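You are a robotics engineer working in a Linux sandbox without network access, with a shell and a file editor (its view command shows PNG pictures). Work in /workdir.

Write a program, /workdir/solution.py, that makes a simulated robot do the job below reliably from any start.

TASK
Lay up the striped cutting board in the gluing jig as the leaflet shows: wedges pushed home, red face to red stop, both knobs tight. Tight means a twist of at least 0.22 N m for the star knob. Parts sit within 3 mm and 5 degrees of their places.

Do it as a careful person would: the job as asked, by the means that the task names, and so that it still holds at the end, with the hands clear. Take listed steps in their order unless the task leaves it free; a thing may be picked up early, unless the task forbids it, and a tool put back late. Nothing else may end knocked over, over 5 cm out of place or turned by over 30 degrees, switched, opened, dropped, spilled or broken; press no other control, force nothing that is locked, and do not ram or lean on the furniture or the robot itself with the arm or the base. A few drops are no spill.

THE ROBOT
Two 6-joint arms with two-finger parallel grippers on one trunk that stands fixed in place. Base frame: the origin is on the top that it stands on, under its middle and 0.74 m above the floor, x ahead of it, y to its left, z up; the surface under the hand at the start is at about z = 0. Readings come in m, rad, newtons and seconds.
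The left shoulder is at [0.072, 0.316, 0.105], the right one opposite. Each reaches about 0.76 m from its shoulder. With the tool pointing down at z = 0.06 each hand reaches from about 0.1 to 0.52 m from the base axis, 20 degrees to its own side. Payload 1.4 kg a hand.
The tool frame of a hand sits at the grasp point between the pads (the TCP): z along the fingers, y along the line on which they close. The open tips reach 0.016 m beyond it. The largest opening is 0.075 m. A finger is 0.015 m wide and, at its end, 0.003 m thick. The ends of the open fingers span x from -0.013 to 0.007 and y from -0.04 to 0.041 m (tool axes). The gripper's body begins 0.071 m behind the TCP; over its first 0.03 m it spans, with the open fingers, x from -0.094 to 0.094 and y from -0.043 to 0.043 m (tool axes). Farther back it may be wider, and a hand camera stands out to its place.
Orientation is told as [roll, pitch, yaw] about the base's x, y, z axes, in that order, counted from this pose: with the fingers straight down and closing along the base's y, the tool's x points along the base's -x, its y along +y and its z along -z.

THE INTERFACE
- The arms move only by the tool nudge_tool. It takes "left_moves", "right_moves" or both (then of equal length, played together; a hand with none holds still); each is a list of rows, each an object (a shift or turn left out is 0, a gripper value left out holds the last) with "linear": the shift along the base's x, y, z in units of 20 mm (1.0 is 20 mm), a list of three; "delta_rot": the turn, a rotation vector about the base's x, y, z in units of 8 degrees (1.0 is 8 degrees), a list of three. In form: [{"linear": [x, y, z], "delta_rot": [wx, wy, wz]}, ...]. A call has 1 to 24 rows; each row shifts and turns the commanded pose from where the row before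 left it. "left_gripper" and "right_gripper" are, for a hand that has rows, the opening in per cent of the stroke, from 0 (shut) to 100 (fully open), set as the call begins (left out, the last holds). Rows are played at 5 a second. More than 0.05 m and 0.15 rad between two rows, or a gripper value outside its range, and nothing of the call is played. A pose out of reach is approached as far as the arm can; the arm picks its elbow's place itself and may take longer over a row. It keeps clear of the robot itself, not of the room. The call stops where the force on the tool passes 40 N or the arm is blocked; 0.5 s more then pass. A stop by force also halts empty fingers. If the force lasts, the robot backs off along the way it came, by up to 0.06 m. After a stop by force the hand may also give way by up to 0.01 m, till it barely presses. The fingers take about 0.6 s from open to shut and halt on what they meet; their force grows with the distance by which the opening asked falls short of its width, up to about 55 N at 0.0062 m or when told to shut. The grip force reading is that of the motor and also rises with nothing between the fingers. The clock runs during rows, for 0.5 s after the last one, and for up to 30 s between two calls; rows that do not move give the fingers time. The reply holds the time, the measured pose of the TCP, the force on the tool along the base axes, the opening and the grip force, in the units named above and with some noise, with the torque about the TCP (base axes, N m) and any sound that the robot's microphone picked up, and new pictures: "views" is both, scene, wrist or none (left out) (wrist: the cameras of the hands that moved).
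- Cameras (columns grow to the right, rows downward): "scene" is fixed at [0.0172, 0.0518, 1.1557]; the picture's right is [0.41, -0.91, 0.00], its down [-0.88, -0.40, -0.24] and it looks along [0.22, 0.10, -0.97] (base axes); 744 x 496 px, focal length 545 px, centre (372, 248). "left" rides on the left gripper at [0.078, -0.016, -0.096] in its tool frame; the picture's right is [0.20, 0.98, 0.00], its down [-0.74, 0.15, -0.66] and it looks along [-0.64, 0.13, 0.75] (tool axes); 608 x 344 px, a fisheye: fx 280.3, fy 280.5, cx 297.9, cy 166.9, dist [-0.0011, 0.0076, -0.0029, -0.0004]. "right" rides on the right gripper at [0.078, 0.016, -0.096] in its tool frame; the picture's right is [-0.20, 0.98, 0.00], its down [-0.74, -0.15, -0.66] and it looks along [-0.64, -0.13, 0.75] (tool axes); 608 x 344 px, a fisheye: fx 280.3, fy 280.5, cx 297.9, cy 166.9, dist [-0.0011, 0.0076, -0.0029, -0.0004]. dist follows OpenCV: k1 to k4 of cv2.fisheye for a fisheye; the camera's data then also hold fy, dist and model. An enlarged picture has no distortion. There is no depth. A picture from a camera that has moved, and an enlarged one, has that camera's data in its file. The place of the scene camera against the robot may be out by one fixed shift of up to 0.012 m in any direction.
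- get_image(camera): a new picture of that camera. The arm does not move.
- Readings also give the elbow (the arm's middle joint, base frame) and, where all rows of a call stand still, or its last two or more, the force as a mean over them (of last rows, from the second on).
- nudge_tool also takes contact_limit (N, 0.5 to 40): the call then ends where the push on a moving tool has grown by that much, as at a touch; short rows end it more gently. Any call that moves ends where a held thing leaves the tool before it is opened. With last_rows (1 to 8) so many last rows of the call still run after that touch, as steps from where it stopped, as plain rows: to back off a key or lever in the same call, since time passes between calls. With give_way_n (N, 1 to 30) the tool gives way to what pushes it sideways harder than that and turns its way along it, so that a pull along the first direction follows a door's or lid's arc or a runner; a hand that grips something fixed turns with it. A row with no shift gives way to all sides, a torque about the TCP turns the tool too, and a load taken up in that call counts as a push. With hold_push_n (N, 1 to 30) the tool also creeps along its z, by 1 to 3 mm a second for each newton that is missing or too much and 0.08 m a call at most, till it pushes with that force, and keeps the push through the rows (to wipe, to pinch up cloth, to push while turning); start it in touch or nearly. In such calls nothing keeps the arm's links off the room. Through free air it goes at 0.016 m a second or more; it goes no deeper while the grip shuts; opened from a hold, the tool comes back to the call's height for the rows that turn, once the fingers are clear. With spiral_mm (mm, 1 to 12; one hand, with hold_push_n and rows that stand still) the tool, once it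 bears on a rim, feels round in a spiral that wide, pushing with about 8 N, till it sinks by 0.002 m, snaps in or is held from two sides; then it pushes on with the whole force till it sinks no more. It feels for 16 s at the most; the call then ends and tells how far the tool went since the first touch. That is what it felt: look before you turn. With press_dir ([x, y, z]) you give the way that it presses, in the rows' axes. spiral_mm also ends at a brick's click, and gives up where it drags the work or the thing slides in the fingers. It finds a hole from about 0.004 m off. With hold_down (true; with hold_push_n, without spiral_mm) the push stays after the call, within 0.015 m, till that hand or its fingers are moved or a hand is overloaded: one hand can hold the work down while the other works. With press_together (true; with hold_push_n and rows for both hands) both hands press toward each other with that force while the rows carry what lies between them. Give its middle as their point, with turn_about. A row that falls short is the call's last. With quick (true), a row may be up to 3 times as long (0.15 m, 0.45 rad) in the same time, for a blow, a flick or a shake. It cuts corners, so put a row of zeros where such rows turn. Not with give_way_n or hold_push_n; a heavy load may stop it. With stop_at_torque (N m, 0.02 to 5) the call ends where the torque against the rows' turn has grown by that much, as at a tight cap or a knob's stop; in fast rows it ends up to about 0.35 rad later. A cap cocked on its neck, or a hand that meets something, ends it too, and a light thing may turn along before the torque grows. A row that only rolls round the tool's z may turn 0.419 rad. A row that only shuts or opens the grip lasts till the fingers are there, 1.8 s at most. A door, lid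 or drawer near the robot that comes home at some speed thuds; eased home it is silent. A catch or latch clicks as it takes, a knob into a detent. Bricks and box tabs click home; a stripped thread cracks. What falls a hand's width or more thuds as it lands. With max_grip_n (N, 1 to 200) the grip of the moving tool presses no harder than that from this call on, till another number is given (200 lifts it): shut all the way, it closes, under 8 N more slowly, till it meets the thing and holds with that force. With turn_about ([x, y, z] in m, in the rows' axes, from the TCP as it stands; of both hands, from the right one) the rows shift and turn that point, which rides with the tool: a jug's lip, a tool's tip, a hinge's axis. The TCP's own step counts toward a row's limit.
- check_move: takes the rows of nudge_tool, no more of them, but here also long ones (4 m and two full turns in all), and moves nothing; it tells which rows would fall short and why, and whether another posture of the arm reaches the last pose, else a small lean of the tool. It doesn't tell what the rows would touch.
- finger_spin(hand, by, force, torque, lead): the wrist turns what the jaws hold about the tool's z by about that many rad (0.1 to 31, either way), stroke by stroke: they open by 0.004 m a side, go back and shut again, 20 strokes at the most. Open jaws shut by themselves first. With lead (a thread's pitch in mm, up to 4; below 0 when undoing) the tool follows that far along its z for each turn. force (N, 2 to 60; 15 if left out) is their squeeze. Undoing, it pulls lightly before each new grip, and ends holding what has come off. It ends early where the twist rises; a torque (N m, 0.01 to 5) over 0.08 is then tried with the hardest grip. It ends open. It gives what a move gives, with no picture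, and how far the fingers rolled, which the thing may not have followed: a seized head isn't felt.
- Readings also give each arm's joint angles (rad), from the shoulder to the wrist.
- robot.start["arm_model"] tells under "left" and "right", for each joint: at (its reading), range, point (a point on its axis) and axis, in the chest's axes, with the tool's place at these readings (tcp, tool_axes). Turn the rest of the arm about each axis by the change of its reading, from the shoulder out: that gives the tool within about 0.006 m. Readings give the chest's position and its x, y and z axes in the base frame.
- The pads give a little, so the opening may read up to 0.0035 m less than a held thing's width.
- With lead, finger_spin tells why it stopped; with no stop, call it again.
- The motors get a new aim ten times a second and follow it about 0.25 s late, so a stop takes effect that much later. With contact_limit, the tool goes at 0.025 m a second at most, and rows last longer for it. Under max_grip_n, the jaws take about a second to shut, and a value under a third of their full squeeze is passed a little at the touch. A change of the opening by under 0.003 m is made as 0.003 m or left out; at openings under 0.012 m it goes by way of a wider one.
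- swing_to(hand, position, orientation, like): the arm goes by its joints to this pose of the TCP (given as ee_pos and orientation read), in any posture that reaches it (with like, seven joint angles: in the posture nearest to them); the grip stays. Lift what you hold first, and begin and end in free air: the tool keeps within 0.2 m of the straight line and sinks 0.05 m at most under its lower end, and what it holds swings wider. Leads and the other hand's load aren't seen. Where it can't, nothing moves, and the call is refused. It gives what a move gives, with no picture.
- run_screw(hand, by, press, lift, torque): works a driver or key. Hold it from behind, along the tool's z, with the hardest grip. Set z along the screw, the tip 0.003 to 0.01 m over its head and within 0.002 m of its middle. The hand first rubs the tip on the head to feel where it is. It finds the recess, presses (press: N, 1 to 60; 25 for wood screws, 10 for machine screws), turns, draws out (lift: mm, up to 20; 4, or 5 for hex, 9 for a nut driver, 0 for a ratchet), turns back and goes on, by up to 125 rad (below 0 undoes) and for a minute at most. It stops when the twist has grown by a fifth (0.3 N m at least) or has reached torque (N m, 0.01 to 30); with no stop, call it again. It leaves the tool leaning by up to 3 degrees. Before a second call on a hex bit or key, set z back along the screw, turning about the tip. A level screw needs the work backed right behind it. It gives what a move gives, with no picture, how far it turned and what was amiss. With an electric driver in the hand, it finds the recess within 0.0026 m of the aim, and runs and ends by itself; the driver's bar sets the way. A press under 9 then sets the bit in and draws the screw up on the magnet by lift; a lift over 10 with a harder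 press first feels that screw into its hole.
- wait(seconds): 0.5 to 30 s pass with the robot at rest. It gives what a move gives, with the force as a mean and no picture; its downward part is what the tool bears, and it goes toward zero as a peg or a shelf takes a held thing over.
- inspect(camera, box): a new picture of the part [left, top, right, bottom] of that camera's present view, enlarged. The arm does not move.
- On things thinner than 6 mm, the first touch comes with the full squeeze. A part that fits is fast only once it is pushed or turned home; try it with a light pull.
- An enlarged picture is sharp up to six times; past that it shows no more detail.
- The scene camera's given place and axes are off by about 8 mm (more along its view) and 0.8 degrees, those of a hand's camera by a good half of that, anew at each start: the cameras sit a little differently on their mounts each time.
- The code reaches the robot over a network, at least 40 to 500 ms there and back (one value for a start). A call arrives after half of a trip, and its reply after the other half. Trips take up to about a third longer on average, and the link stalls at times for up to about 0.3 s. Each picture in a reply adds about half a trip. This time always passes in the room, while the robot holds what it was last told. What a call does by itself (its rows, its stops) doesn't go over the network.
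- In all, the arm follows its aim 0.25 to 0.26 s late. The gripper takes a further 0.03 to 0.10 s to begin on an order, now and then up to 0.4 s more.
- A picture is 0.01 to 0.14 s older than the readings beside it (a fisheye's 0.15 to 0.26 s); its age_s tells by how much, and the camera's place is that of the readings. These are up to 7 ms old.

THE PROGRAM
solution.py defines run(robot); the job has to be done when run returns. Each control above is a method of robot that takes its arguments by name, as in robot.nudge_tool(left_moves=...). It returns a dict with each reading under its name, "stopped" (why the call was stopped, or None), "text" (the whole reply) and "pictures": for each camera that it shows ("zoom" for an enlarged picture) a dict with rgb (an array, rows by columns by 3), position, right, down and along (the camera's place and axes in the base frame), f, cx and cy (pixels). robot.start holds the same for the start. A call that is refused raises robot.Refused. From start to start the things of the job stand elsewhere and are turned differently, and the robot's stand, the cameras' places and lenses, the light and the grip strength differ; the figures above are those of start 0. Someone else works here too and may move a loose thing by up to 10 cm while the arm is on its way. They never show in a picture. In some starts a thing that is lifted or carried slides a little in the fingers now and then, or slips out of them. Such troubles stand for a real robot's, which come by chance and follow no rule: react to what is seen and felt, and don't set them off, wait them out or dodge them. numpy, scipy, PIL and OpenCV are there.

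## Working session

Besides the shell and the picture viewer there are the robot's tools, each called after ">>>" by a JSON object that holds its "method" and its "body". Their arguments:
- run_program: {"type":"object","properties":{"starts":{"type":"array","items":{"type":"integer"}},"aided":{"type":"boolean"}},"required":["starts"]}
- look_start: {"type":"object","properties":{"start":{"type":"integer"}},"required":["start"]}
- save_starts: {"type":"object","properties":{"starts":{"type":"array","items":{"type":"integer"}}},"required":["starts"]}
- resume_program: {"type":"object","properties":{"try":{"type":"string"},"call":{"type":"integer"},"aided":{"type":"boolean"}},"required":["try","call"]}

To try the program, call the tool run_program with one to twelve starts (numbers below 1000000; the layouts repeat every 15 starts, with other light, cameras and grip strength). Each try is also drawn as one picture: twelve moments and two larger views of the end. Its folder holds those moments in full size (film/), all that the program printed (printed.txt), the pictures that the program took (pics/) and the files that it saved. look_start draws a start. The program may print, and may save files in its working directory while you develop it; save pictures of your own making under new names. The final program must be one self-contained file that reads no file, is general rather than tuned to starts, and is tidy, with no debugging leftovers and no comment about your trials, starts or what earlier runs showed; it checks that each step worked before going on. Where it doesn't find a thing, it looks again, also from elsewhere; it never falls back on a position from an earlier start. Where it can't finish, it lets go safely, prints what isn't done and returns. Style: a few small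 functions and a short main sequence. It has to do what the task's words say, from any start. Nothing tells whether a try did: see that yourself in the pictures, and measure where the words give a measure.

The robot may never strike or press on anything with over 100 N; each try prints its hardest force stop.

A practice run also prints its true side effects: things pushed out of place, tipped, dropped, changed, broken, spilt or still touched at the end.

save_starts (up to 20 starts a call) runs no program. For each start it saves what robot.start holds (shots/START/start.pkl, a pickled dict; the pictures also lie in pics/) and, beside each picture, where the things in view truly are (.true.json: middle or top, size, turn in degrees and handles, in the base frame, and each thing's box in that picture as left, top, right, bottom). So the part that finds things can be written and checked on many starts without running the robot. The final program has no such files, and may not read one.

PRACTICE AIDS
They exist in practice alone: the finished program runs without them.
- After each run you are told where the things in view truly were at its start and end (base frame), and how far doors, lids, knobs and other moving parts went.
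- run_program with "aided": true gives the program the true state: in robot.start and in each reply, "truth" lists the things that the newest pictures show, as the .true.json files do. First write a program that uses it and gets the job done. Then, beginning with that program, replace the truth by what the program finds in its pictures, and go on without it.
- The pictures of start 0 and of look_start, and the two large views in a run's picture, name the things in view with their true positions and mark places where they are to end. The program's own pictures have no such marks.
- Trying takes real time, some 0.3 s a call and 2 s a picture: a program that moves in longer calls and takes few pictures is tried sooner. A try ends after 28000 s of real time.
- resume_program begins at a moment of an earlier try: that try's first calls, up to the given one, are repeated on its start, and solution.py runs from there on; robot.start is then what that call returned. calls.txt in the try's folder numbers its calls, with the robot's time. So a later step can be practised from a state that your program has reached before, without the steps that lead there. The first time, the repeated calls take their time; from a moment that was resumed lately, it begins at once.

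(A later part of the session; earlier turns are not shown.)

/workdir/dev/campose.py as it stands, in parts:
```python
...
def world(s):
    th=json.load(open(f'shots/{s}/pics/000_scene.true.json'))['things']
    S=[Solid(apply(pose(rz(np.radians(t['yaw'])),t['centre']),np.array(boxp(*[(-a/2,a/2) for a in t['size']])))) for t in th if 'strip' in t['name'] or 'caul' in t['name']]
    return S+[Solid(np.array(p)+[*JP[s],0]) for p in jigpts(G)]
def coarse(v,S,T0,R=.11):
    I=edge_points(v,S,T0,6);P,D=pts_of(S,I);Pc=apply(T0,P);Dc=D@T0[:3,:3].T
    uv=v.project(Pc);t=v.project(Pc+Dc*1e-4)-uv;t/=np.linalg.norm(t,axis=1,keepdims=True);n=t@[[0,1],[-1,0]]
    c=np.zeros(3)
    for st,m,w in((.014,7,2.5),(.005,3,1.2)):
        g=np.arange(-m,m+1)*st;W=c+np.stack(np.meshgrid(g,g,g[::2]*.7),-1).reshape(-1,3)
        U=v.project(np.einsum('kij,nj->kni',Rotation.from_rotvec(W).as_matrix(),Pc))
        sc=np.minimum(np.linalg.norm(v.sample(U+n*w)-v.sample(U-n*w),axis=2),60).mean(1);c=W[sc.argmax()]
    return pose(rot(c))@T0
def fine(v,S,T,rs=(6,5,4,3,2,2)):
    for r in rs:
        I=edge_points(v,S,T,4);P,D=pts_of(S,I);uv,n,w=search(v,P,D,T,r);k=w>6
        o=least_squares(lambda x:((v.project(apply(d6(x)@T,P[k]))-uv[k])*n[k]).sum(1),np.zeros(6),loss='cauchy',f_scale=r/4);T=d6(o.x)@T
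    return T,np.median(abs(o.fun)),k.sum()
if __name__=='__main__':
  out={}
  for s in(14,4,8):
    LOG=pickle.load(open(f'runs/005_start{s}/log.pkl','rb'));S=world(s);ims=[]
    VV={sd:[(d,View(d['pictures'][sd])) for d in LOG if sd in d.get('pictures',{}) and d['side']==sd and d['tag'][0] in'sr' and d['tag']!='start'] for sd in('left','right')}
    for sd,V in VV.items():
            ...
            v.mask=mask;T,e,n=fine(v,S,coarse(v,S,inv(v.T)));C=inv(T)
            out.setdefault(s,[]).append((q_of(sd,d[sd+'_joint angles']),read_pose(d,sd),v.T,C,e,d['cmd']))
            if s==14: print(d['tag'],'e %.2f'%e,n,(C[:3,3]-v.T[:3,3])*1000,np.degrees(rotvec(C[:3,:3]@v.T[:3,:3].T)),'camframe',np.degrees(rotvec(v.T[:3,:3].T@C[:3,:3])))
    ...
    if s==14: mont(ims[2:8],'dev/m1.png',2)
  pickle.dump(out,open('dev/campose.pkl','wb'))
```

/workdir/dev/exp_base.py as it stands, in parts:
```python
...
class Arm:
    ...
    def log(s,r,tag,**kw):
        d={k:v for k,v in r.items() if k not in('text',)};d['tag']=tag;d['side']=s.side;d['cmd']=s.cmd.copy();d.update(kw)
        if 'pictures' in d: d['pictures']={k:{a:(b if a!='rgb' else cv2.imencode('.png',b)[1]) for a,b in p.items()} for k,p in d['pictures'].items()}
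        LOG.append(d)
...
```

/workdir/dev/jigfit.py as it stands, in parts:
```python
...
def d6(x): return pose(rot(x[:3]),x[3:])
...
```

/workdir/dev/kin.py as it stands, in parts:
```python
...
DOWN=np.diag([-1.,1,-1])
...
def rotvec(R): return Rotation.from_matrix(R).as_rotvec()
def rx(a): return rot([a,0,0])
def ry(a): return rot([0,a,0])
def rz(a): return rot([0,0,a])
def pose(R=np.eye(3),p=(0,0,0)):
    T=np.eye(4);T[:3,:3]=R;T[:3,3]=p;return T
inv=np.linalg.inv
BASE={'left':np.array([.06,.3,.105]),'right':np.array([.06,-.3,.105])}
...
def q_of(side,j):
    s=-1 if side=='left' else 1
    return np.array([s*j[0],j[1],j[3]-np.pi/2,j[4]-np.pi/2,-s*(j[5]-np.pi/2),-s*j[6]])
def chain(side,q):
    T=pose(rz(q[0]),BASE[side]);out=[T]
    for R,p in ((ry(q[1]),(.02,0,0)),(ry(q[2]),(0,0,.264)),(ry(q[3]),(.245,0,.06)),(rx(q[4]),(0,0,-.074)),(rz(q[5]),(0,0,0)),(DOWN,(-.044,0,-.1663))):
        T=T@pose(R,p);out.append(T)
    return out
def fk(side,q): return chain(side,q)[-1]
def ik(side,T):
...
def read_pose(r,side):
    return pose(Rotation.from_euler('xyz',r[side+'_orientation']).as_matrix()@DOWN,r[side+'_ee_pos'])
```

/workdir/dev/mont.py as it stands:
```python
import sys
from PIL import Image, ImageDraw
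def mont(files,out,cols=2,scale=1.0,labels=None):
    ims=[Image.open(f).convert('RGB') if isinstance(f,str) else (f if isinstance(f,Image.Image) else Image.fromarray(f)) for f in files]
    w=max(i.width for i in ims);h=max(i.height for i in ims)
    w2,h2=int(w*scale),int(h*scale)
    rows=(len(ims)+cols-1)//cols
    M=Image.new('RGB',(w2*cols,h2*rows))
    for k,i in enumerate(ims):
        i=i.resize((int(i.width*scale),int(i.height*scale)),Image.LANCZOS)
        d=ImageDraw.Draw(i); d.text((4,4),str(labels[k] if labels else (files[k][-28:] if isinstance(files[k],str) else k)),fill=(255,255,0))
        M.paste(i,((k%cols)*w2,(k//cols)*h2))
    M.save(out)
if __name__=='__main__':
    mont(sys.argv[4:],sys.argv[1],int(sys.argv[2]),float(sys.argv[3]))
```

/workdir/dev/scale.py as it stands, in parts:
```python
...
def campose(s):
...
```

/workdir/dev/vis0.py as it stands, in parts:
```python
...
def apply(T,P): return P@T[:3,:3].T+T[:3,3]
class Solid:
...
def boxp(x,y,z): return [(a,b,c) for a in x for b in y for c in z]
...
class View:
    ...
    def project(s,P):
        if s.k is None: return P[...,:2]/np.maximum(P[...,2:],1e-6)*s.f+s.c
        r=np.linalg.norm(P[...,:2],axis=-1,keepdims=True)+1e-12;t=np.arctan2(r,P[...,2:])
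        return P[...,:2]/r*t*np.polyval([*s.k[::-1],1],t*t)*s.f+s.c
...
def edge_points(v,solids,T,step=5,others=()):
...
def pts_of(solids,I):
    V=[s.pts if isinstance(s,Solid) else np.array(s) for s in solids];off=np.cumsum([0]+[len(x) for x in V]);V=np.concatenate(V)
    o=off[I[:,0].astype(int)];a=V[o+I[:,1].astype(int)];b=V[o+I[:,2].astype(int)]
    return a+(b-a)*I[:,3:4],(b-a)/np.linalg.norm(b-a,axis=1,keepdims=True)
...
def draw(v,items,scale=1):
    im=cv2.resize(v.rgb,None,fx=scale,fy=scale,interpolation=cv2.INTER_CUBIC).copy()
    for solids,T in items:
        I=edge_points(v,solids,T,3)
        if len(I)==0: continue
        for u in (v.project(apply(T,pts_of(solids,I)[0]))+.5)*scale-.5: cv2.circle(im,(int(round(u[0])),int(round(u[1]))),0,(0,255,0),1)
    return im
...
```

View /workdir/dev/m1.png

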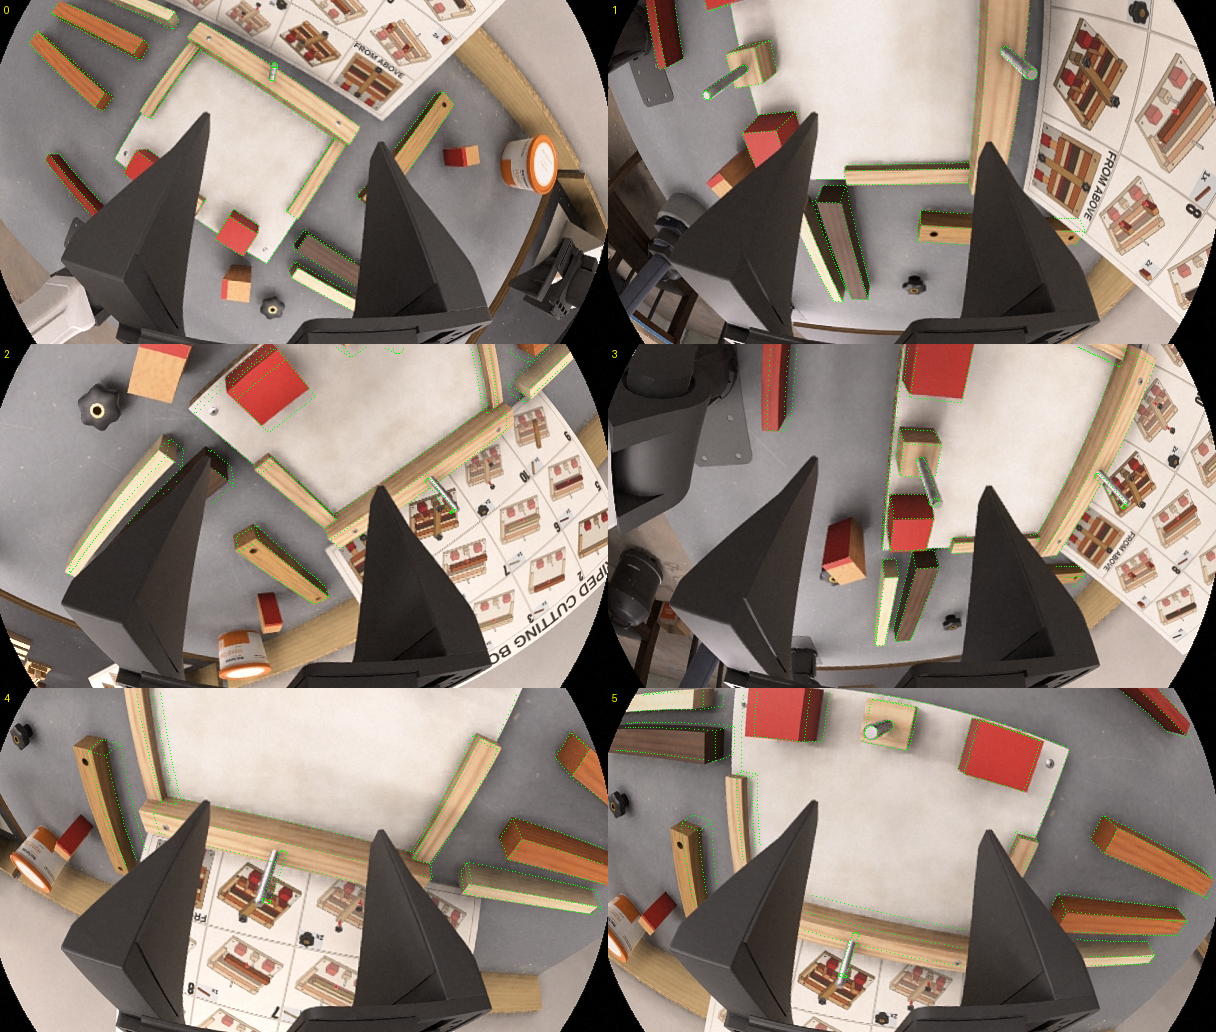

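```bash
cd /workdir; cat > dev/campose2.py <<'E'
from campose import *
def omaps(v):
    im=cv2.GaussianBlur(np.log(v.rgb.astype(np.float32)+15),(0,0),.8)
    gx,gy=cv2.Sobel(im,-1,1,0)/8,cv2.Sobel(im,-1,0,1)/8
    M=[]
    for a in np.arange(8)*np.pi/8:
        g=np.linalg.norm(gx*np.cos(a)+gy*np.sin(a),axis=2);h=np.linalg.norm(-gx*np.sin(a)+gy*np.cos(a),axis=2)
        g=np.maximum(g-h,0)*v.mask;M.append((g/(g+.08)).astype(np.float32))
    return M
def cem(v,S,T0,sig,N=1500,seed=0):
    rng=np.random.default_rng(seed);M0=omaps(v);h,w=v.mask.shape
    I=edge_points(v,S,T0,8);P,D=pts_of(S,I);Pc=apply(T0,P).astype(np.float32);Dc=D@T0[:3,:3].T
    t=v.project(Pc+Dc*1e-4)-v.project(Pc);b=np.round(np.arctan2(t[:,0],-t[:,1])/np.pi*8).astype(int)%8
    X=rng.normal(size=(N,6))*sig
    for s in(8,6,5,4,3,2.5,2,1.5,1):
        M=np.array([cv2.GaussianBlur(cv2.dilate(m,np.ones((int(s),int(s)))),(0,0),s/2) for m in M0]);M-=np.array([cv2.GaussianBlur(m,(0,0),3*s) for m in M])*.7
        U=np.rint(v.project(np.einsum('kij,nj->kni',Rotation.from_rotvec(X[:,:3]).as_matrix().astype(np.float32),Pc)+X[:,None,3:].astype(np.float32))).astype(int)
        sc=M[b,U[...,1].clip(0,h-1),U[...,0].clip(0,w-1)].mean(1)-.001*((X/sig)**2).sum(1)
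        E=X[np.argsort(-sc)[:N//25]];X=E[rng.integers(len(E),size=N)]+rng.multivariate_normal(np.zeros(6),np.cov(E.T)*.5+np.diag((sig*.03)**2),N);X[:5]=E[:5]
    return d6(E[0])@T0,sc.max()
if __name__=='__main__':
  out={}
  for s in(14,4,8):
    LOG=pickle.load(open(f'runs/005_start{s}/log.pkl','rb'));S=world(s);ims=[]
    V=[(d,View(d['pictures']['left'])) for d in LOG if 'left' in d.get('pictures',{}) and d['side']=='left' and d['tag'][0] in'sr' and d['tag']!='start'];sd='left'
    mx=np.percentile([v.rgb.max(2) for d,v in V],85,axis=0);mask=cv2.erode((mx>105).astype(np.uint8),np.ones((9,9)))>0
    for d,v in V:
            v.mask=mask;T,sc=cem(v,S,inv(v.T),np.array([.05]*3+[.012]*3));T,e,n=fine(v,S,T,(3,3,2,2));C=inv(T)
            out.setdefault(s,[]).append((q_of(sd,d[sd+'_joint angles']),read_pose(d,sd),v.T,C,e,d['cmd']))
            if s==14: print(d['tag'],'sc %.2f e %.2f'%(sc,e),n,(C[:3,3]-v.T[:3,3])*1000,np.degrees(rotvec(C[:3,:3]@v.T[:3,:3].T)))
            ims.append(draw(v,[(S,T)]))
    if s==14: mont(ims[4:8],'dev/m1.png',2)
    print(s,np.array([o[4] for o in out[s]]))
  pickle.dump(out,open('dev/campose.pkl','wb'))
E
time python3 dev/campose2.py
```

```text
survey0.1 sc 0.36 e 0.31 699 [  9.66  -0.68 -19.18] [-0.85  2.78  0.58]
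survey-0.4 sc 0.35 e 0.32 704 [ 11.85  -3.98 -18.9 ] [1.59 2.87 0.6 ]
survey-0.9 sc 0.34 e 0.34 849 [ 12.32  -2.38 -18.66] [3.   1.85 0.42]
r0 sc 0.37 e 0.37 684 [ 7.   -7.62 -9.3 ] [2.12 3.01 0.37]
r1 sc 0.34 e 0.34 748 [17.61  2.21 -7.14] [3.64 1.37 0.66]
r2 sc 0.34 e 0.27 802 [ 7.32 -6.79 -9.36] [2.35 2.46 0.66]
r3 sc 0.34 e 0.29 727 [14.28 -1.47 -7.11] [0.81 3.53 0.51]
r4 sc 0.35 e 0.35 1027 [13.58 -0.   -7.57] [0.96 2.89 0.64]
r5 sc 0.32 e 0.32 757 [  3.89  14.13 -12.18] [1.32 3.59 0.88]
r6 sc 0.36 e 0.37 1248 [17.38  3.78 -8.71] [3.52 1.33 0.85]
r7 sc 0.32 e 0.28 893 [  9.21   7.67 -11.89] [0.78 3.44 0.35]
r8 sc 0.33 e 0.33 1022 [ 14.07  10.22 -11.96] [2.37 2.81 0.78]
r9 sc 0.33 e 0.39 998 [ 14.22 -10.43  -4.66] [-1.    3.55  0.67]
r10 sc 0.31 e 0.33 661 [  5.05  14.77 -17.46] [1.92 3.02 0.61]
r11 sc 0.31 e 0.40 738 [  6.56  14.96 -18.44] [2.41 2.91 0.74]
r12 sc 0.35 e 0.26 684 [  3.71 -17.28 -10.89] [-0.76  3.71  0.59]
r13 sc 0.35 e 0.34 1013 [13.41  2.23 -7.24] [0.95 3.23 0.78]
r14 sc 0.38 e 0.35 576 [ 6.01 -7.01 -8.17] [1.28 3.37 0.94]
r15 sc 0.34 e 0.31 892 [11.68 -6.88 -7.39] [1.04 3.15 0.47]
r16 sc 0.34 e 0.42 1215 [ 16.14   8.5  -10.9 ] [3.21 1.98 0.74]
r17 sc 0.34 e 0.38 934 [ 12.13   3.72 -10.94] [0.7  3.44 0.6 ]
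r18 sc 0.32 e 0.34 908 [11.68 11.2  -9.98] [1.93 2.68 0.7 ]
r19 sc 0.32 e 0.30 1022 [17.65  7.73 -6.79] [3.23 1.96 0.84]
r20 sc 0.33 e 0.37 942 [ 12.72   5.24 -11.01] [1.17 3.33 0.56]
r21 sc 0.32 e 0.44 644 [16.04 -0.53 -5.69] [1.78 2.63 0.73]
14 [0.31 0.32 0.34 0.37 0.34 0.27 0.29 0.35 0.32 0.37 0.28 0.33 0.39 0.33 0.4  0.26 0.34 0.35 0.31 0.42 0.38 0.34 0.3  0.37 0.44]
4 [0.3  0.22 0.29 0.26 0.36 0.43 0.32 0.37 0.32 0.46 0.43 0.44 0.38 0.35 0.34 0.23 0.36 0.25 0.35 0.41 0.39 0.39 0.38 0.39 0.3 ]
8 [0.18 0.21 0.21 0.3  0.29 0.24 0.34 0.34 0.3  0.33 0.33 0.33 0.32 0.28 0.35 0.26 0.38 0.28 0.33 0.38 0.34 0.35 0.36 0.33 0.26]
real	1m46.520s
user	1m44.313s
sys	0m1.938s
```

View /workdir/dev/m1.png

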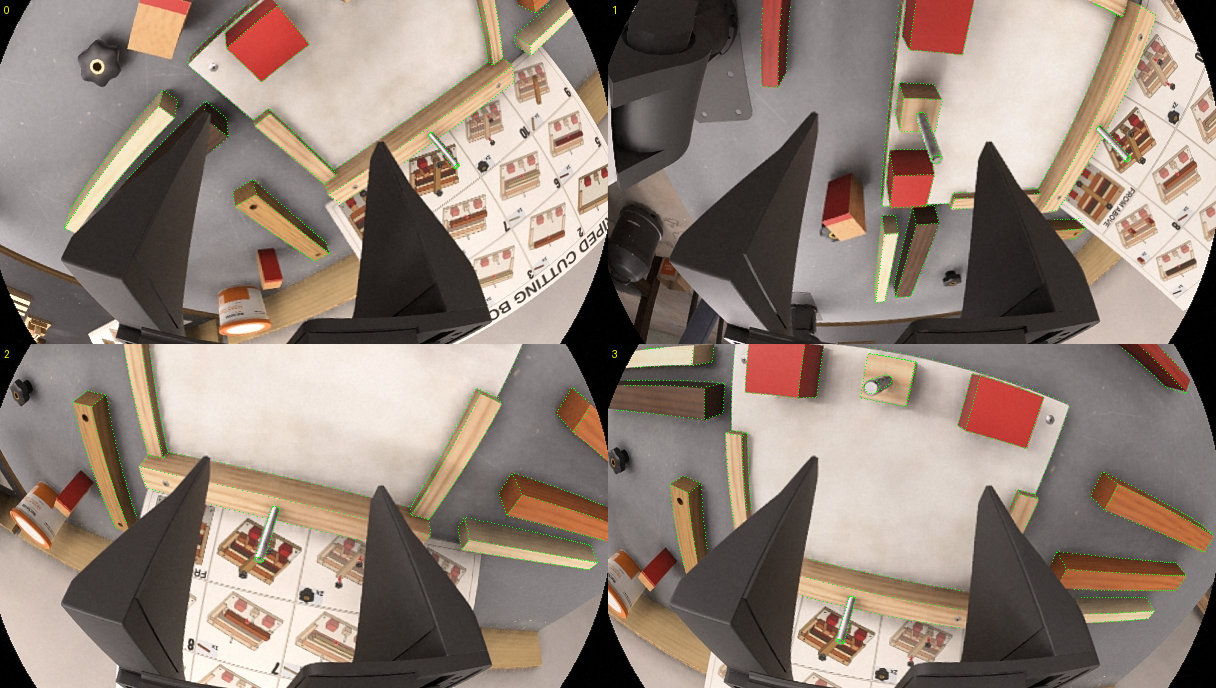

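```bash
cd /workdir; cat > dev/errmodel.py <<'E'
from jigfit import *
out=pickle.load(open('dev/campose.pkl','rb'))
MOUNT=pose(Rotation.from_matrix(np.array([[.2028,-.7385,-.6431],[.9792,.1529,.1332],[0,-.6567,.7541]])).as_matrix(),(.0782,-.0162,-.096))
AX=[2,1,1,1,0,2]
def grav(q):
    ch=chain('left',q);ms=[(1,1.5,(0,0,.13)),(2,1.0,(.12,0,.05)),(3,.47,(0,0,-.05)),(4,.4,(0,0,-.02)),(5,.7,(0,0,-.09))]
    return np.array([sum(np.cross(apply(ch[k],np.array(c))-ch[j][:3,3],[0,0,-9.8*m])@ch[j][:3,AX[j]] for k,m,c in ms if k>=j) for j in range(6)])
for s,D in out.items():
    print(s,'fk check',np.array([(fk('left',q)[:3,3]-T[:3,3])*1000 for q,T,*_ in D]).std(0),'cam given',np.array([((T@MOUNT)[:3,3]-V[:3,3])*1000 for q,T,V,*_ in D]).mean(0),np.array([((T@MOUNT)[:3,3]-V[:3,3])*1000 for q,T,V,*_ in D]).std(0))
    Gv=[grav(d[0]) for d in D];lag=[np.tanh((ik('left',d[5])-d[0])/.004) for d in D]
    for mode in range(5):
        def res(x):
            r=[]
            for (q,T,V,C,e,cmd),g,l in zip(D,Gv,lag):
                dq=x[:6]+(mode>=1)*x[12:18]*g+(mode>=2)*x[18:24]*l+(mode>=4)*x[30:36]*q
                M=(d6(x[24:30]) if mode>=3 else np.eye(4))@fk('left',q+dq)@MOUNT@d6(x[6:12]);r.append(np.r_[(M[:3,3]-C[:3,3])*1000,np.degrees(rotvec(M[:3,:3]@C[:3,:3].T))*4])
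            return np.r_[np.ravel(r),x/np.r_[[.05]*6,[.01]*3,[.005]*3,[.02]*6,[.01]*6,[.01]*3,[.005]*3,[.02]*6]]
        o=least_squares(res,np.zeros(36));R=o.fun[:-36].reshape(-1,6);x=o.x
        print(' mode',mode,'rms',R.std(0)/[1,1,1,4,4,4])
        if mode in(0,3): print('   off',np.degrees(x[:6]),'mount',np.degrees(x[6:9]),x[9:12]*1000,'\n   sag',np.degrees(x[12:18]),'lash',np.degrees(x[18:24]),'base',np.degrees(x[24:27]),x[27:30]*1000)
print(np.array(Gv).mean(0),np.array(Gv).std(0))
E
python3 dev/errmodel.py
```

```text
14 fk check [0.22 0.2  0.19] cam given [ 0.66 -0.76 -0.06] [0.18 0.17 0.17]
 mode 0 rms [1.62 3.01 3.05 0.32 0.23 0.19]
   off [ 0.39  2.27 -2.62  3.84  0.68  0.14] mount [-0.12  0.14  0.03] [ 1.6  -3.08 19.95] 
   sag [0. 0. 0. 0. 0. 0.] lash [0. 0. 0. 0. 0. 0.] base [0. 0. 0.] [0. 0. 0.]
 mode 1 rms [1.81 3.09 2.08 0.37 0.29 0.2 ]
 mode 2 rms [1.56 3.09 1.79 0.35 0.31 0.18]
 mode 3 rms [0.67 0.84 0.61 0.11 0.18 0.13]
   off [ 1.08  0.17 -1.05  3.71  0.28  0.32] mount [-0.11  0.13  0.03] [ 1.26 -0.41 14.6 ] 
   sag [ 0.    0.05  0.25  0.57  0.87 -0.  ] lash [-0.11  0.09  0.1  -0.01 -0.05 -0.1 ] base [ 0.1  -1.02 -0.84] [12.77 -0.66 -5.16]
 mode 4 rms [0.67 0.84 0.61 0.11 0.17 0.13]
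4 fk check [0.23 0.21 0.2 ] cam given [-0.91 -0.63 -0.03] [0.17 0.19 0.15]
 mode 0 rms [0.86 1.65 1.03 0.36 0.22 0.16]
   off [-0.42 -1.08  2.41 -2.43  0.36 -0.2 ] mount [-0.02 -0.04  0.16] [-4.76  6.97 -9.04] 
   sag [0. 0. 0. 0. 0. 0.] lash [0. 0. 0. 0. 0. 0.] base [0. 0. 0.] [0. 0. 0.]
 mode 1 rms [0.71 1.72 1.   0.33 0.19 0.16]
 mode 2 rms [0.79 1.55 0.96 0.31 0.17 0.08]
 mode 3 rms [0.71 0.72 0.55 0.11 0.17 0.08]
   off [ 0.04 -0.29  1.68 -2.27 -0.06 -0.5 ] mount [ 0.05 -0.03  0.16] [-4.45  5.01 -6.44] 
   sag [ 0.    0.07  0.07  0.49  0.06 -0.  ] lash [-0.16 -0.05  0.02 -0.02 -0.14 -0.08] base [ 0.04 -1.19 -0.06] [ 0.79 -0.48 -0.04]
 mode 4 rms [0.7  0.73 0.56 0.1  0.17 0.07]
8 fk check [0.19 0.21 0.24] cam given [ 0.3  -1.25  0.11] [0.19 0.22 0.18]
 mode 0 rms [2.35 4.22 4.32 0.31 0.38 0.23]
   off [-1.08  3.05 -2.9   3.97  2.37 -3.25] mount [-0.32 -0.01  0.12] [ 1.26  1.61 -3.22] 
   sag [0. 0. 0. 0. 0. 0.] lash [0. 0. 0. 0. 0. 0.] base [0. 0. 0.] [0. 0. 0.]
 mode 1 rms [2.85 4.26 2.97 0.37 0.52 0.24]
 mode 2 rms [2.66 4.18 2.74 0.32 0.51 0.25]
 mode 3 rms [0.89 0.63 0.87 0.12 0.19 0.13]
   off [ 0.54 -0.82  2.72  2.31  1.61 -3.71] mount [-0.3  -0.01  0.16] [ 0.98  4.83 -8.96] 
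   sag [-0.    0.09 -0.05  0.96  0.76 -0.  ] lash [-0.14 -0.01  0.07  0.   -0.14 -0.04] base [ 0.54 -0.69 -1.03] [14.47 -3.84 -0.97]
 mode 4 rms [0.86 0.65 0.81 0.11 0.19 0.12]
[ 0.    4.08  5.24  0.23 -0.07  0.  ] [0.   2.02 0.17 0.19 0.18 0.  ]
```

```bash
cd /workdir; cat > dev/errmodel2.py <<'E'
from jigfit import *
exec(open('dev/errmodel.py').read().split('for s,D in')[0])
def fk2(q,dl):
    T=pose(rz(q[0]),BASE['left'])
    for R,p in ((ry(q[1]),(.02,0,0)),(ry(q[2]),(0,0,.264+dl[0])),(ry(q[3]),(.245+dl[1],0,.06)),(rx(q[4]),(0,0,-.074)),(rz(q[5]),(0,0,0)),(DOWN,(-.044,0,-.1663))): T=T@pose(R,p)
    return T
blocks=dict(off=[.05]*6,mount=[.005]*3+[.007]*3,sag=[.02]*6,lash=[.005]*6,brot=[.02]*3,btr=[.015]*3,links=[.005]*2,gain=[.02]*6)
B0=pose(np.eye(3),BASE['left'])
for use in (['btr'],['btr','sag'],['btr','sag','lash'],['brot','sag','lash'],['btr','sag','lash','gain'],['btr','brot','sag','lash'],['btr','brot','sag','lash','links']):
  use=['off','mount']+use;print(use)
  for s,D in out.items():
    Gv=[grav(d[0]) for d in D];lag=[np.tanh((ik('left',d[5])-d[0])/.004) for d in D]
    sig=np.concatenate([blocks[u] for u in use])
    def unp(x):
        P={k:np.zeros(len(v)) for k,v in blocks.items()};i=0
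        for u in use: P[u]=x[i:i+len(blocks[u])];i+=len(blocks[u])
        return P
    def res(x):
        r=[];P=unp(x)
        for (q,T,V,C,e,cmd),g,l in zip(D,Gv,lag):
            dq=P['off']+P['sag']*g+P['lash']*l+P['gain']*q
            M=B0@d6(np.r_[P['brot'],P['btr']])@inv(B0)@fk2(q+dq,P['links'])@MOUNT@d6(P['mount']);r.append(np.r_[(M[:3,3]-C[:3,3])*1000,np.degrees(rotvec(M[:3,:3]@C[:3,:3].T))*4])
        return np.r_[np.ravel(r)/.7,x/sig]
    o=least_squares(res,np.zeros(len(sig)));R=o.fun[:-len(sig)].reshape(-1,6)*.7;P=unp(o.x)
    print(' ',s,'rms',R.std(0)/[1,1,1,4,4,4],' '.join(f'{u}{P[u]*(1000 if u in("btr","links") else 57.3)}' for u in use if u not in('mount',) and (len(use)>5 or u[0]=='b')))
E
python3 dev/errmodel2.py
```

```text
['off', 'mount', 'btr']
  14 rms [0.94 1.03 0.89 0.3  0.21 0.19] btr[13.11 -2.6  -8.16]
  4 rms [0.91 1.11 1.02 0.34 0.21 0.16] btr[-3.94 -1.47  1.1 ]
  8 rms [1.33 0.87 1.24 0.26 0.26 0.23] btr[16.28 -8.34 -1.22]
['off', 'mount', 'btr', 'sag']
  14 rms [0.85 1.01 0.88 0.31 0.19 0.19] btr[13.24 -2.54 -6.52]
  4 rms [0.86 1.11 1.05 0.33 0.19 0.16] btr[-3.75 -1.28  2.51]
  8 rms [1.16 0.82 1.17 0.24 0.23 0.22] btr[17.24 -8.32  1.96]
['off', 'mount', 'btr', 'sag', 'lash']
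  14 rms [0.8  0.98 0.88 0.3  0.19 0.16] btr[13.   -2.3  -5.24]
  4 rms [0.82 0.97 1.01 0.31 0.18 0.08] btr[-3.71 -0.89  2.75]
  8 rms [1.07 0.69 1.15 0.22 0.22 0.17] btr[17.   -8.03  2.47]
['off', 'mount', 'brot', 'sag', 'lash']
  14 rms [1.48 2.82 1.88 0.44 0.31 0.17] brot[0.26 0.38 0.07]
  4 rms [0.68 0.75 0.53 0.12 0.18 0.08] brot[ 0.11 -1.33 -0.01]
  8 rms [2.01 3.12 2.8  0.56 0.46 0.22] brot[ 1.25  1.23 -0.08]
['off', 'mount', 'btr', 'sag', 'lash', 'gain']
  14 rms [0.75 0.97 0.87 0.29 0.19 0.17] off[ 0.21  0.01 -1.39  4.03  0.61  0.43] btr[13.3  -2.31 -5.22] sag[-0.   -0.02  0.2   0.37 -0.79  0.  ] lash[-0.13  0.04  0.1  -0.04 -0.08 -0.08] gain[ 0.13  0.47  0.09  0.41 -0.48 -0.01]
  4 rms [0.79 0.93 1.01 0.3  0.18 0.1 ] off[-0.05 -0.82  2.38 -2.68  0.27 -0.57] btr[-3.13 -0.92  2.69] sag[ 0.    0.02 -0.01  0.56 -0.73 -0.  ] lash[-0.21 -0.    0.04 -0.04 -0.17 -0.09] gain[ 0.25  0.06 -0.04  0.73  0.19  0.03]
  8 rms [0.99 0.7  1.11 0.2  0.22 0.16] off[-0.55 -0.33  2.58  2.02  2.24 -3.77] btr[17.03 -7.69  3.84] sag[-0.   -0.08  0.08  1.28 -0.47  0.  ] lash[-0.15  0.01  0.08 -0.01 -0.16 -0.05] gain[ 0.01  1.27  0.    1.81 -0.44  0.03]
['off', 'mount', 'btr', 'brot', 'sag', 'lash']
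  14 rms [0.64 0.84 0.58 0.11 0.18 0.13] off[ 0.21  0.25 -1.95  4.21  0.25  0.38] btr[15.72 -1.78 -5.4 ] brot[ 0.1  -1.16  0.03] sag[-0.    0.06  0.33  0.57  1.06  0.  ] lash[-0.11  0.06  0.06 -0.01 -0.04 -0.1 ]
  4 rms [0.7  0.71 0.54 0.11 0.17 0.08] off[-0.02 -0.3   2.18 -2.41 -0.06 -0.62] btr[-0.82 -0.62  1.77] brot[ 0.02 -1.26 -0.  ] sag[-0.    0.07  0.01  0.56  0.13 -0.  ] lash[-0.16 -0.04  0.02 -0.02 -0.13 -0.08]
  8 rms [0.89 0.62 0.85 0.11 0.19 0.13] off[-0.42 -0.86  3.26  2.27  1.58 -3.79] btr[19.15 -5.99  2.46] brot[ 0.53 -0.8  -0.07] sag[ 0.    0.09 -0.12  1.08  0.88  0.  ] lash[-0.14 -0.    0.06  0.01 -0.13 -0.05]
['off', 'mount', 'btr', 'brot', 'sag', 'lash', 'links']
  14 rms [0.61 0.84 0.58 0.11 0.18 0.13] off[ 0.22  0.48 -1.88  4.21  0.25  0.37] btr[15.79 -1.8  -6.65] brot[ 0.1  -1.17  0.04] sag[-0.    0.03  0.3   0.43  1.08 -0.  ] lash[-0.12  0.05  0.04 -0.02 -0.04 -0.1 ] links[ 1.25 -0.52]
  4 rms [0.69 0.72 0.53 0.1  0.17 0.08] off[-0.02 -0.43  2.5  -2.36 -0.07 -0.61] btr[-0.97 -0.52  1.6 ] brot[ 0.03 -1.24 -0.  ] sag[ 0.    0.08 -0.04  0.6   0.11  0.  ] lash[-0.16 -0.05  0.02 -0.03 -0.13 -0.08] links[0.11 0.64]
  8 rms [0.81 0.65 0.84 0.11 0.19 0.13] off[-0.41 -0.53  3.49  2.29  1.59 -3.8 ] btr[19.11 -5.92  0.2 ] brot[ 0.53 -0.79 -0.07] sag[ 0.    0.06 -0.2   0.81  0.88  0.  ] lash[-0.14 -0.03  0.01 -0.01 -0.13 -0.04] links[ 2.32 -0.45]
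```

```bash
cd /workdir
python3 dev/mont.py dev/m1.png 2 1 runs/005_start4/pics/04[5]_zoom.png runs/005_start4/pics/052_zoom.png; ls runs/005_start{4,8}/pics/*zoom.png;  python3 dev/mont.py dev/m2.png 2 1 $(ls runs/005_start8/pics/*zoom.png | tail -4)
```

```text
runs/005_start4/pics/044_zoom.png
runs/005_start4/pics/051_zoom.png
runs/005_start4/pics/053_zoom.png
runs/005_start4/pics/056_zoom.png
runs/005_start4/pics/058_zoom.png
runs/005_start4/pics/061_zoom.png
runs/005_start8/pics/043_zoom.png
runs/005_start8/pics/049_zoom.png
runs/005_start8/pics/052_zoom.png
runs/005_start8/pics/054_zoom.png
runs/005_start8/pics/057_zoom.png
runs/005_start8/pics/059_zoom.pngTraceback (most recent call last):
  File "/workdir/dev/mont.py", line 15, in <module>
    mont(sys.argv[4:],sys.argv[1],int(sys.argv[2]),float(sys.argv[3]))
    ~~~~^^^^^^^^^^^^^^^^^^^^^^^^^^^^^^^^^^^^^^^^^^^^^^^^^^^^^^^^^^^^^^
  File "/workdir/dev/mont.py", line 4, in mont
    ims=[Image.open(f).convert('RGB') if isinstance(f,str) else (f if isinstance(f,Image.Image) else Image.fromarray(f)) for f in files]
         ~~~~~~~~~~^^^
    fp = builtins.open(filename, "rb")
FileNotFoundError: [Errno 2] No such file or directory: 'runs/005_start4/pics/04[5]_zoom.png'
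```

View /workdir/dev/m2.png

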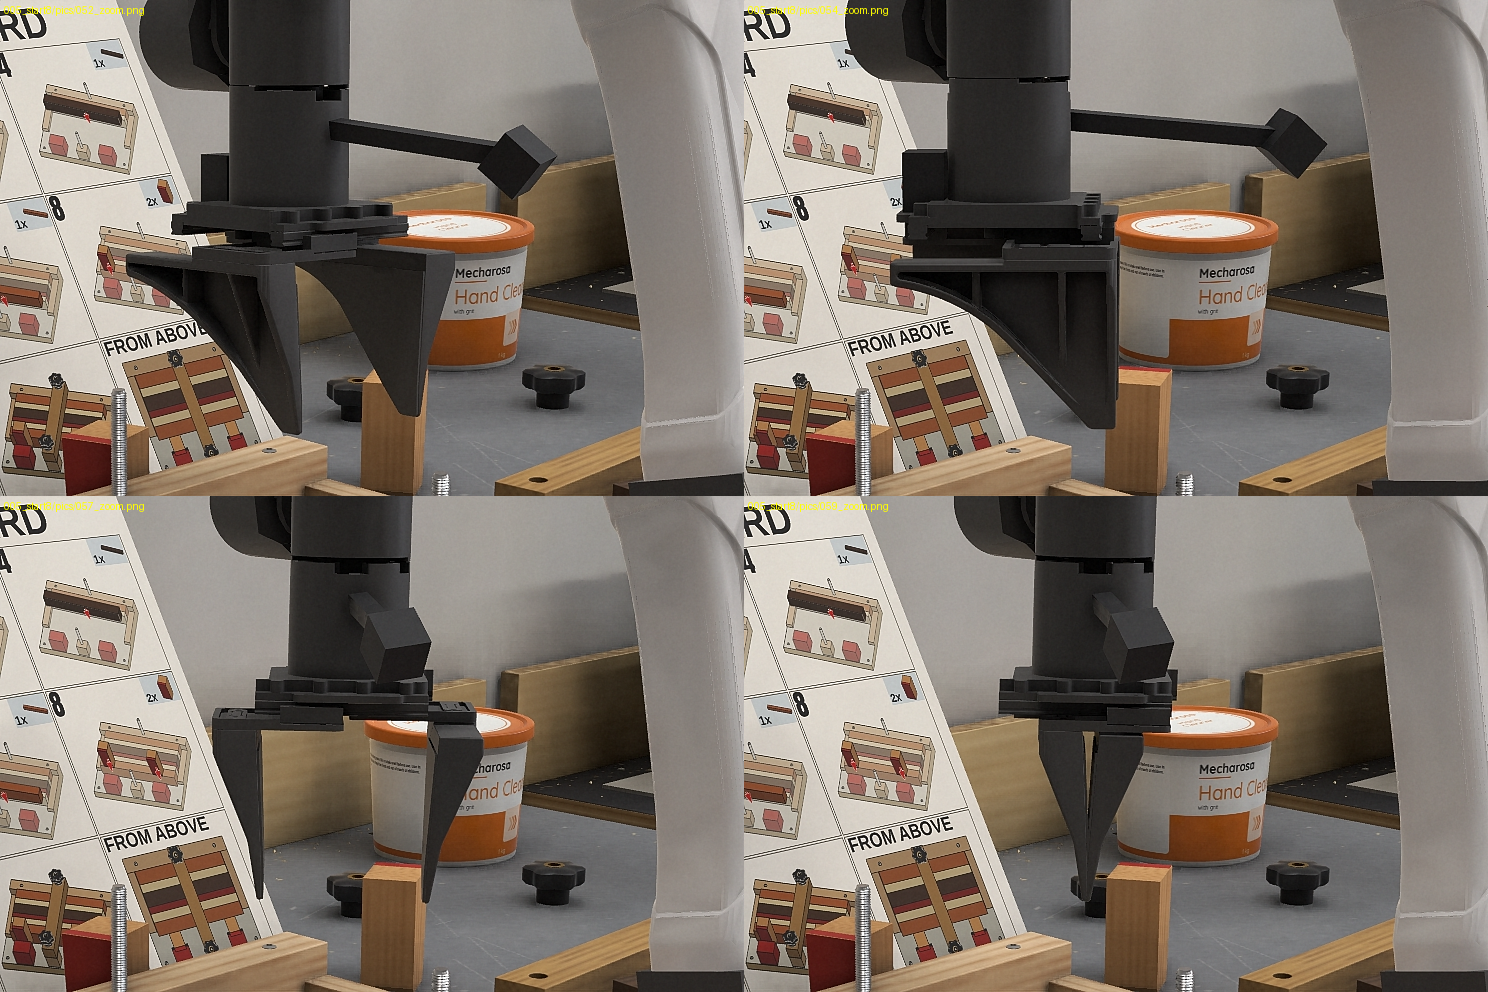

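```bash
cd /workdir; python3 dev/mont.py dev/m1.png 2 1 runs/005_start4/pics/044_zoom.png runs/005_start4/pics/051_zoom.png; cat runs/005_start4/pics/044_zoom.json; cat runs/005_start4/pics/043_left.json; ls runs/005_start4/pics/04*png
```

```text
{"position": [0.2641, 0.2131, 0.1844], "right": [-0.1901, 0.9816, 0.0179], "down": [0.7483, 0.1331, 0.6499], "along": [0.6355, 0.1369, -0.7599], "f": 611.0, "cx": 297.7, "cy": 266.4, "age_s": 0.219}{"position": [0.2641, 0.2131, 0.1844], "right": [-0.19, 0.9816, 0.0179], "down": [0.7483, 0.133, 0.6499], "along": [0.6355, 0.1369, -0.7599], "f": 280.3, "cx": 297.9, "cy": 166.9, "fy": 280.5, "dist": [-0.0011, 0.0076, -0.0029, -0.0004], "model": "fisheye", "age_s": 0.214}runs/005_start4/pics/040_left.png
runs/005_start4/pics/042_left.png
runs/005_start4/pics/042_scene.png
runs/005_start4/pics/043_left.png
runs/005_start4/pics/044_zoom.png
runs/005_start4/pics/045_left.png
runs/005_start4/pics/047_left.png
runs/005_start4/pics/048_left.png
```

View /workdir/dev/m1.png

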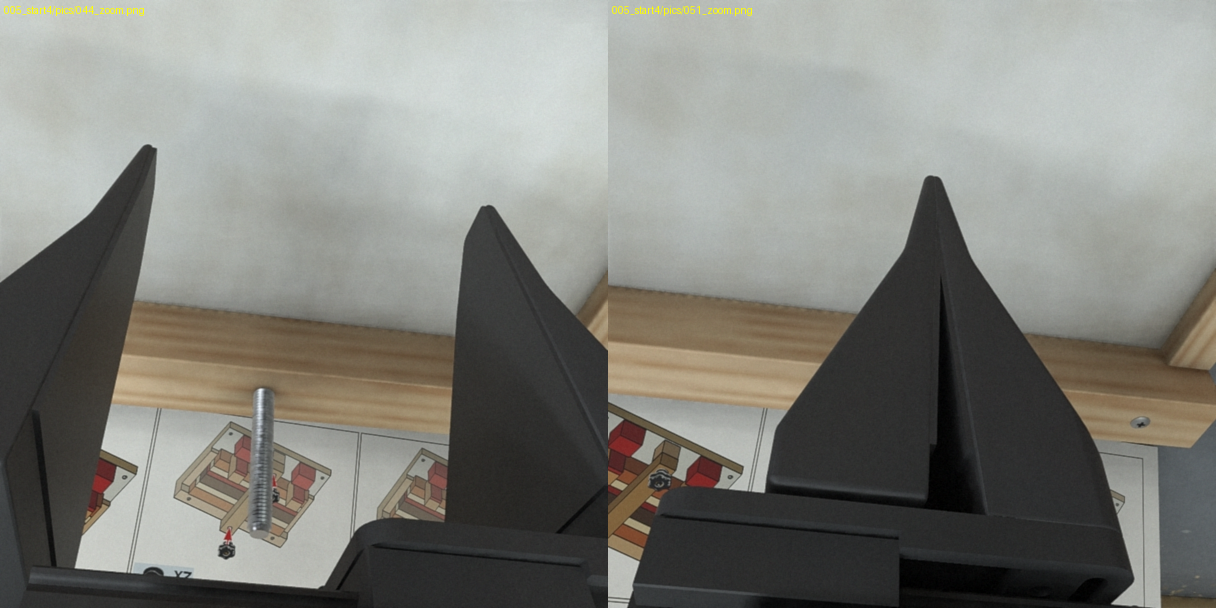

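```bash
cd /workdir; cat > dev/fingfit.py <<'E'
from campose2 import *
exec(open('dev/errmodel.py').read().split('for s,D in')[0].split('\n',1)[1])
B0=pose(np.eye(3),BASE['left'])
def armfit(D):
    sig=np.r_[[.05]*6,[.005]*3+[.007]*3,[.02]*3,[.02]*3,[.02]*2,[.003]*6]
    Gv=[grav(d[0]) for d in D];lag=[np.tanh((ik('left',d[5])-d[0])/.004) for d in D]
    def tl(x,q,g,l): return B0@d6(x[12:18])@inv(B0)@fk('left',q+x[:6]+np.r_[0,0,0,x[18:20],0]*g+x[20:26]*l)
    def res(x):
        r=[]
        for (q,T,V,C,e,cmd),g,l in zip(D,Gv,lag):
            M=tl(x,q,g,l)@d6(np.r_[0,0,0,x[9:12]])@MOUNT@d6(np.r_[x[6:9],0,0,0]);r.append(np.r_[(M[:3,3]-C[:3,3])*1000,np.degrees(rotvec(M[:3,:3]@C[:3,:3].T))*4])
        return np.r_[np.ravel(r)/.7,x/sig]
    o=least_squares(res,np.zeros(26));cov=inv(o.jac.T@o.jac);x=o.x
    print('mount',np.degrees(x[6:9]),x[9:12]*1000,'+-',np.degrees(np.sqrt(np.diag(cov)[6:9])),np.sqrt(np.diag(cov)[9:12])*1000)
    return x[6:12],np.sqrt(np.diag(cov)[6:12]),lambda q:tl(x,q,grav(q),0)
def mount(m): return d6(np.r_[0,0,0,m[3:]])@MOUNT@d6(np.r_[m[:3],0,0,0])
# z, xf, xb, in, out
F0=np.array([[8,3,-7,0,2.5],[-14,3,-22,0,6],[-55,3,-55,2,21],[-66,3,-75,3,22]],float)
def fingers(F,gap):
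    F=F/1000;sec=lambda r,s:boxp(r[1:3],s*(gap/2+r[3:5]),r[:1])
    return [sec(F[i],s)+sec(F[i+1],s) for s in(1,-1) for i in range(len(F)-1)]
if __name__=='__main__':
    from scale import campose as scam
    A={};Vw=[];Vs=[]
    for k,s in enumerate((14,4,8)):
        A[k]=armfit(out[s]);LOG=pickle.load(open(f'runs/005_start{s}/log.pkl','rb'));SC=scam(s)
        for d in LOG:
            if d['tag'].startswith('open'): Vw.append((k,View(d['pictures']['left']),d['left_finger_gap']))
            if d['tag']=='fz': Vw.append((k,View(d['pictures']['zoom']),d['reading']['left_finger_gap']))
            if d['tag']=='hand' and s==8: r=d['reading'];Vs.append([View(d['pictures']['zoom']),r['left_finger_gap'],SC@A[k][2](q_of('left',r['left_joint angles']))])
    pickle.dump(([a[:2] for a in A.values()],Vw,Vs),open('dev/fing.pkl','wb'))
    ims=[draw(v,[([Solid(p) for p in fingers(F0,g)],inv(mount(A[k][0])))]) for k,v,g in Vw[8:9]+Vw[13:14]]+[draw(v,[([Solid(p) for p in fingers(F0,g)],T)]) for v,g,T in Vs[1:3]]
    mont(ims,'dev/m1.png',2,.9)
E
python3 dev/fingfit.py | grep mount
```

```text
mount [-0.1   0.08  0.05] [-8.72  3.45 11.67] +- [0.04 0.19 0.22] [0.19 0.6  0.61]
mount [0.06 0.03 0.05] [-0.51 -4.61 -8.21] +- [0.04 0.19 0.22] [0.21 0.64 0.61]
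mount [-0.3   0.    0.05] [ 2.39  0.49 -9.84] +- [0.04 0.19 0.22] [0.2  0.65 0.61]
```

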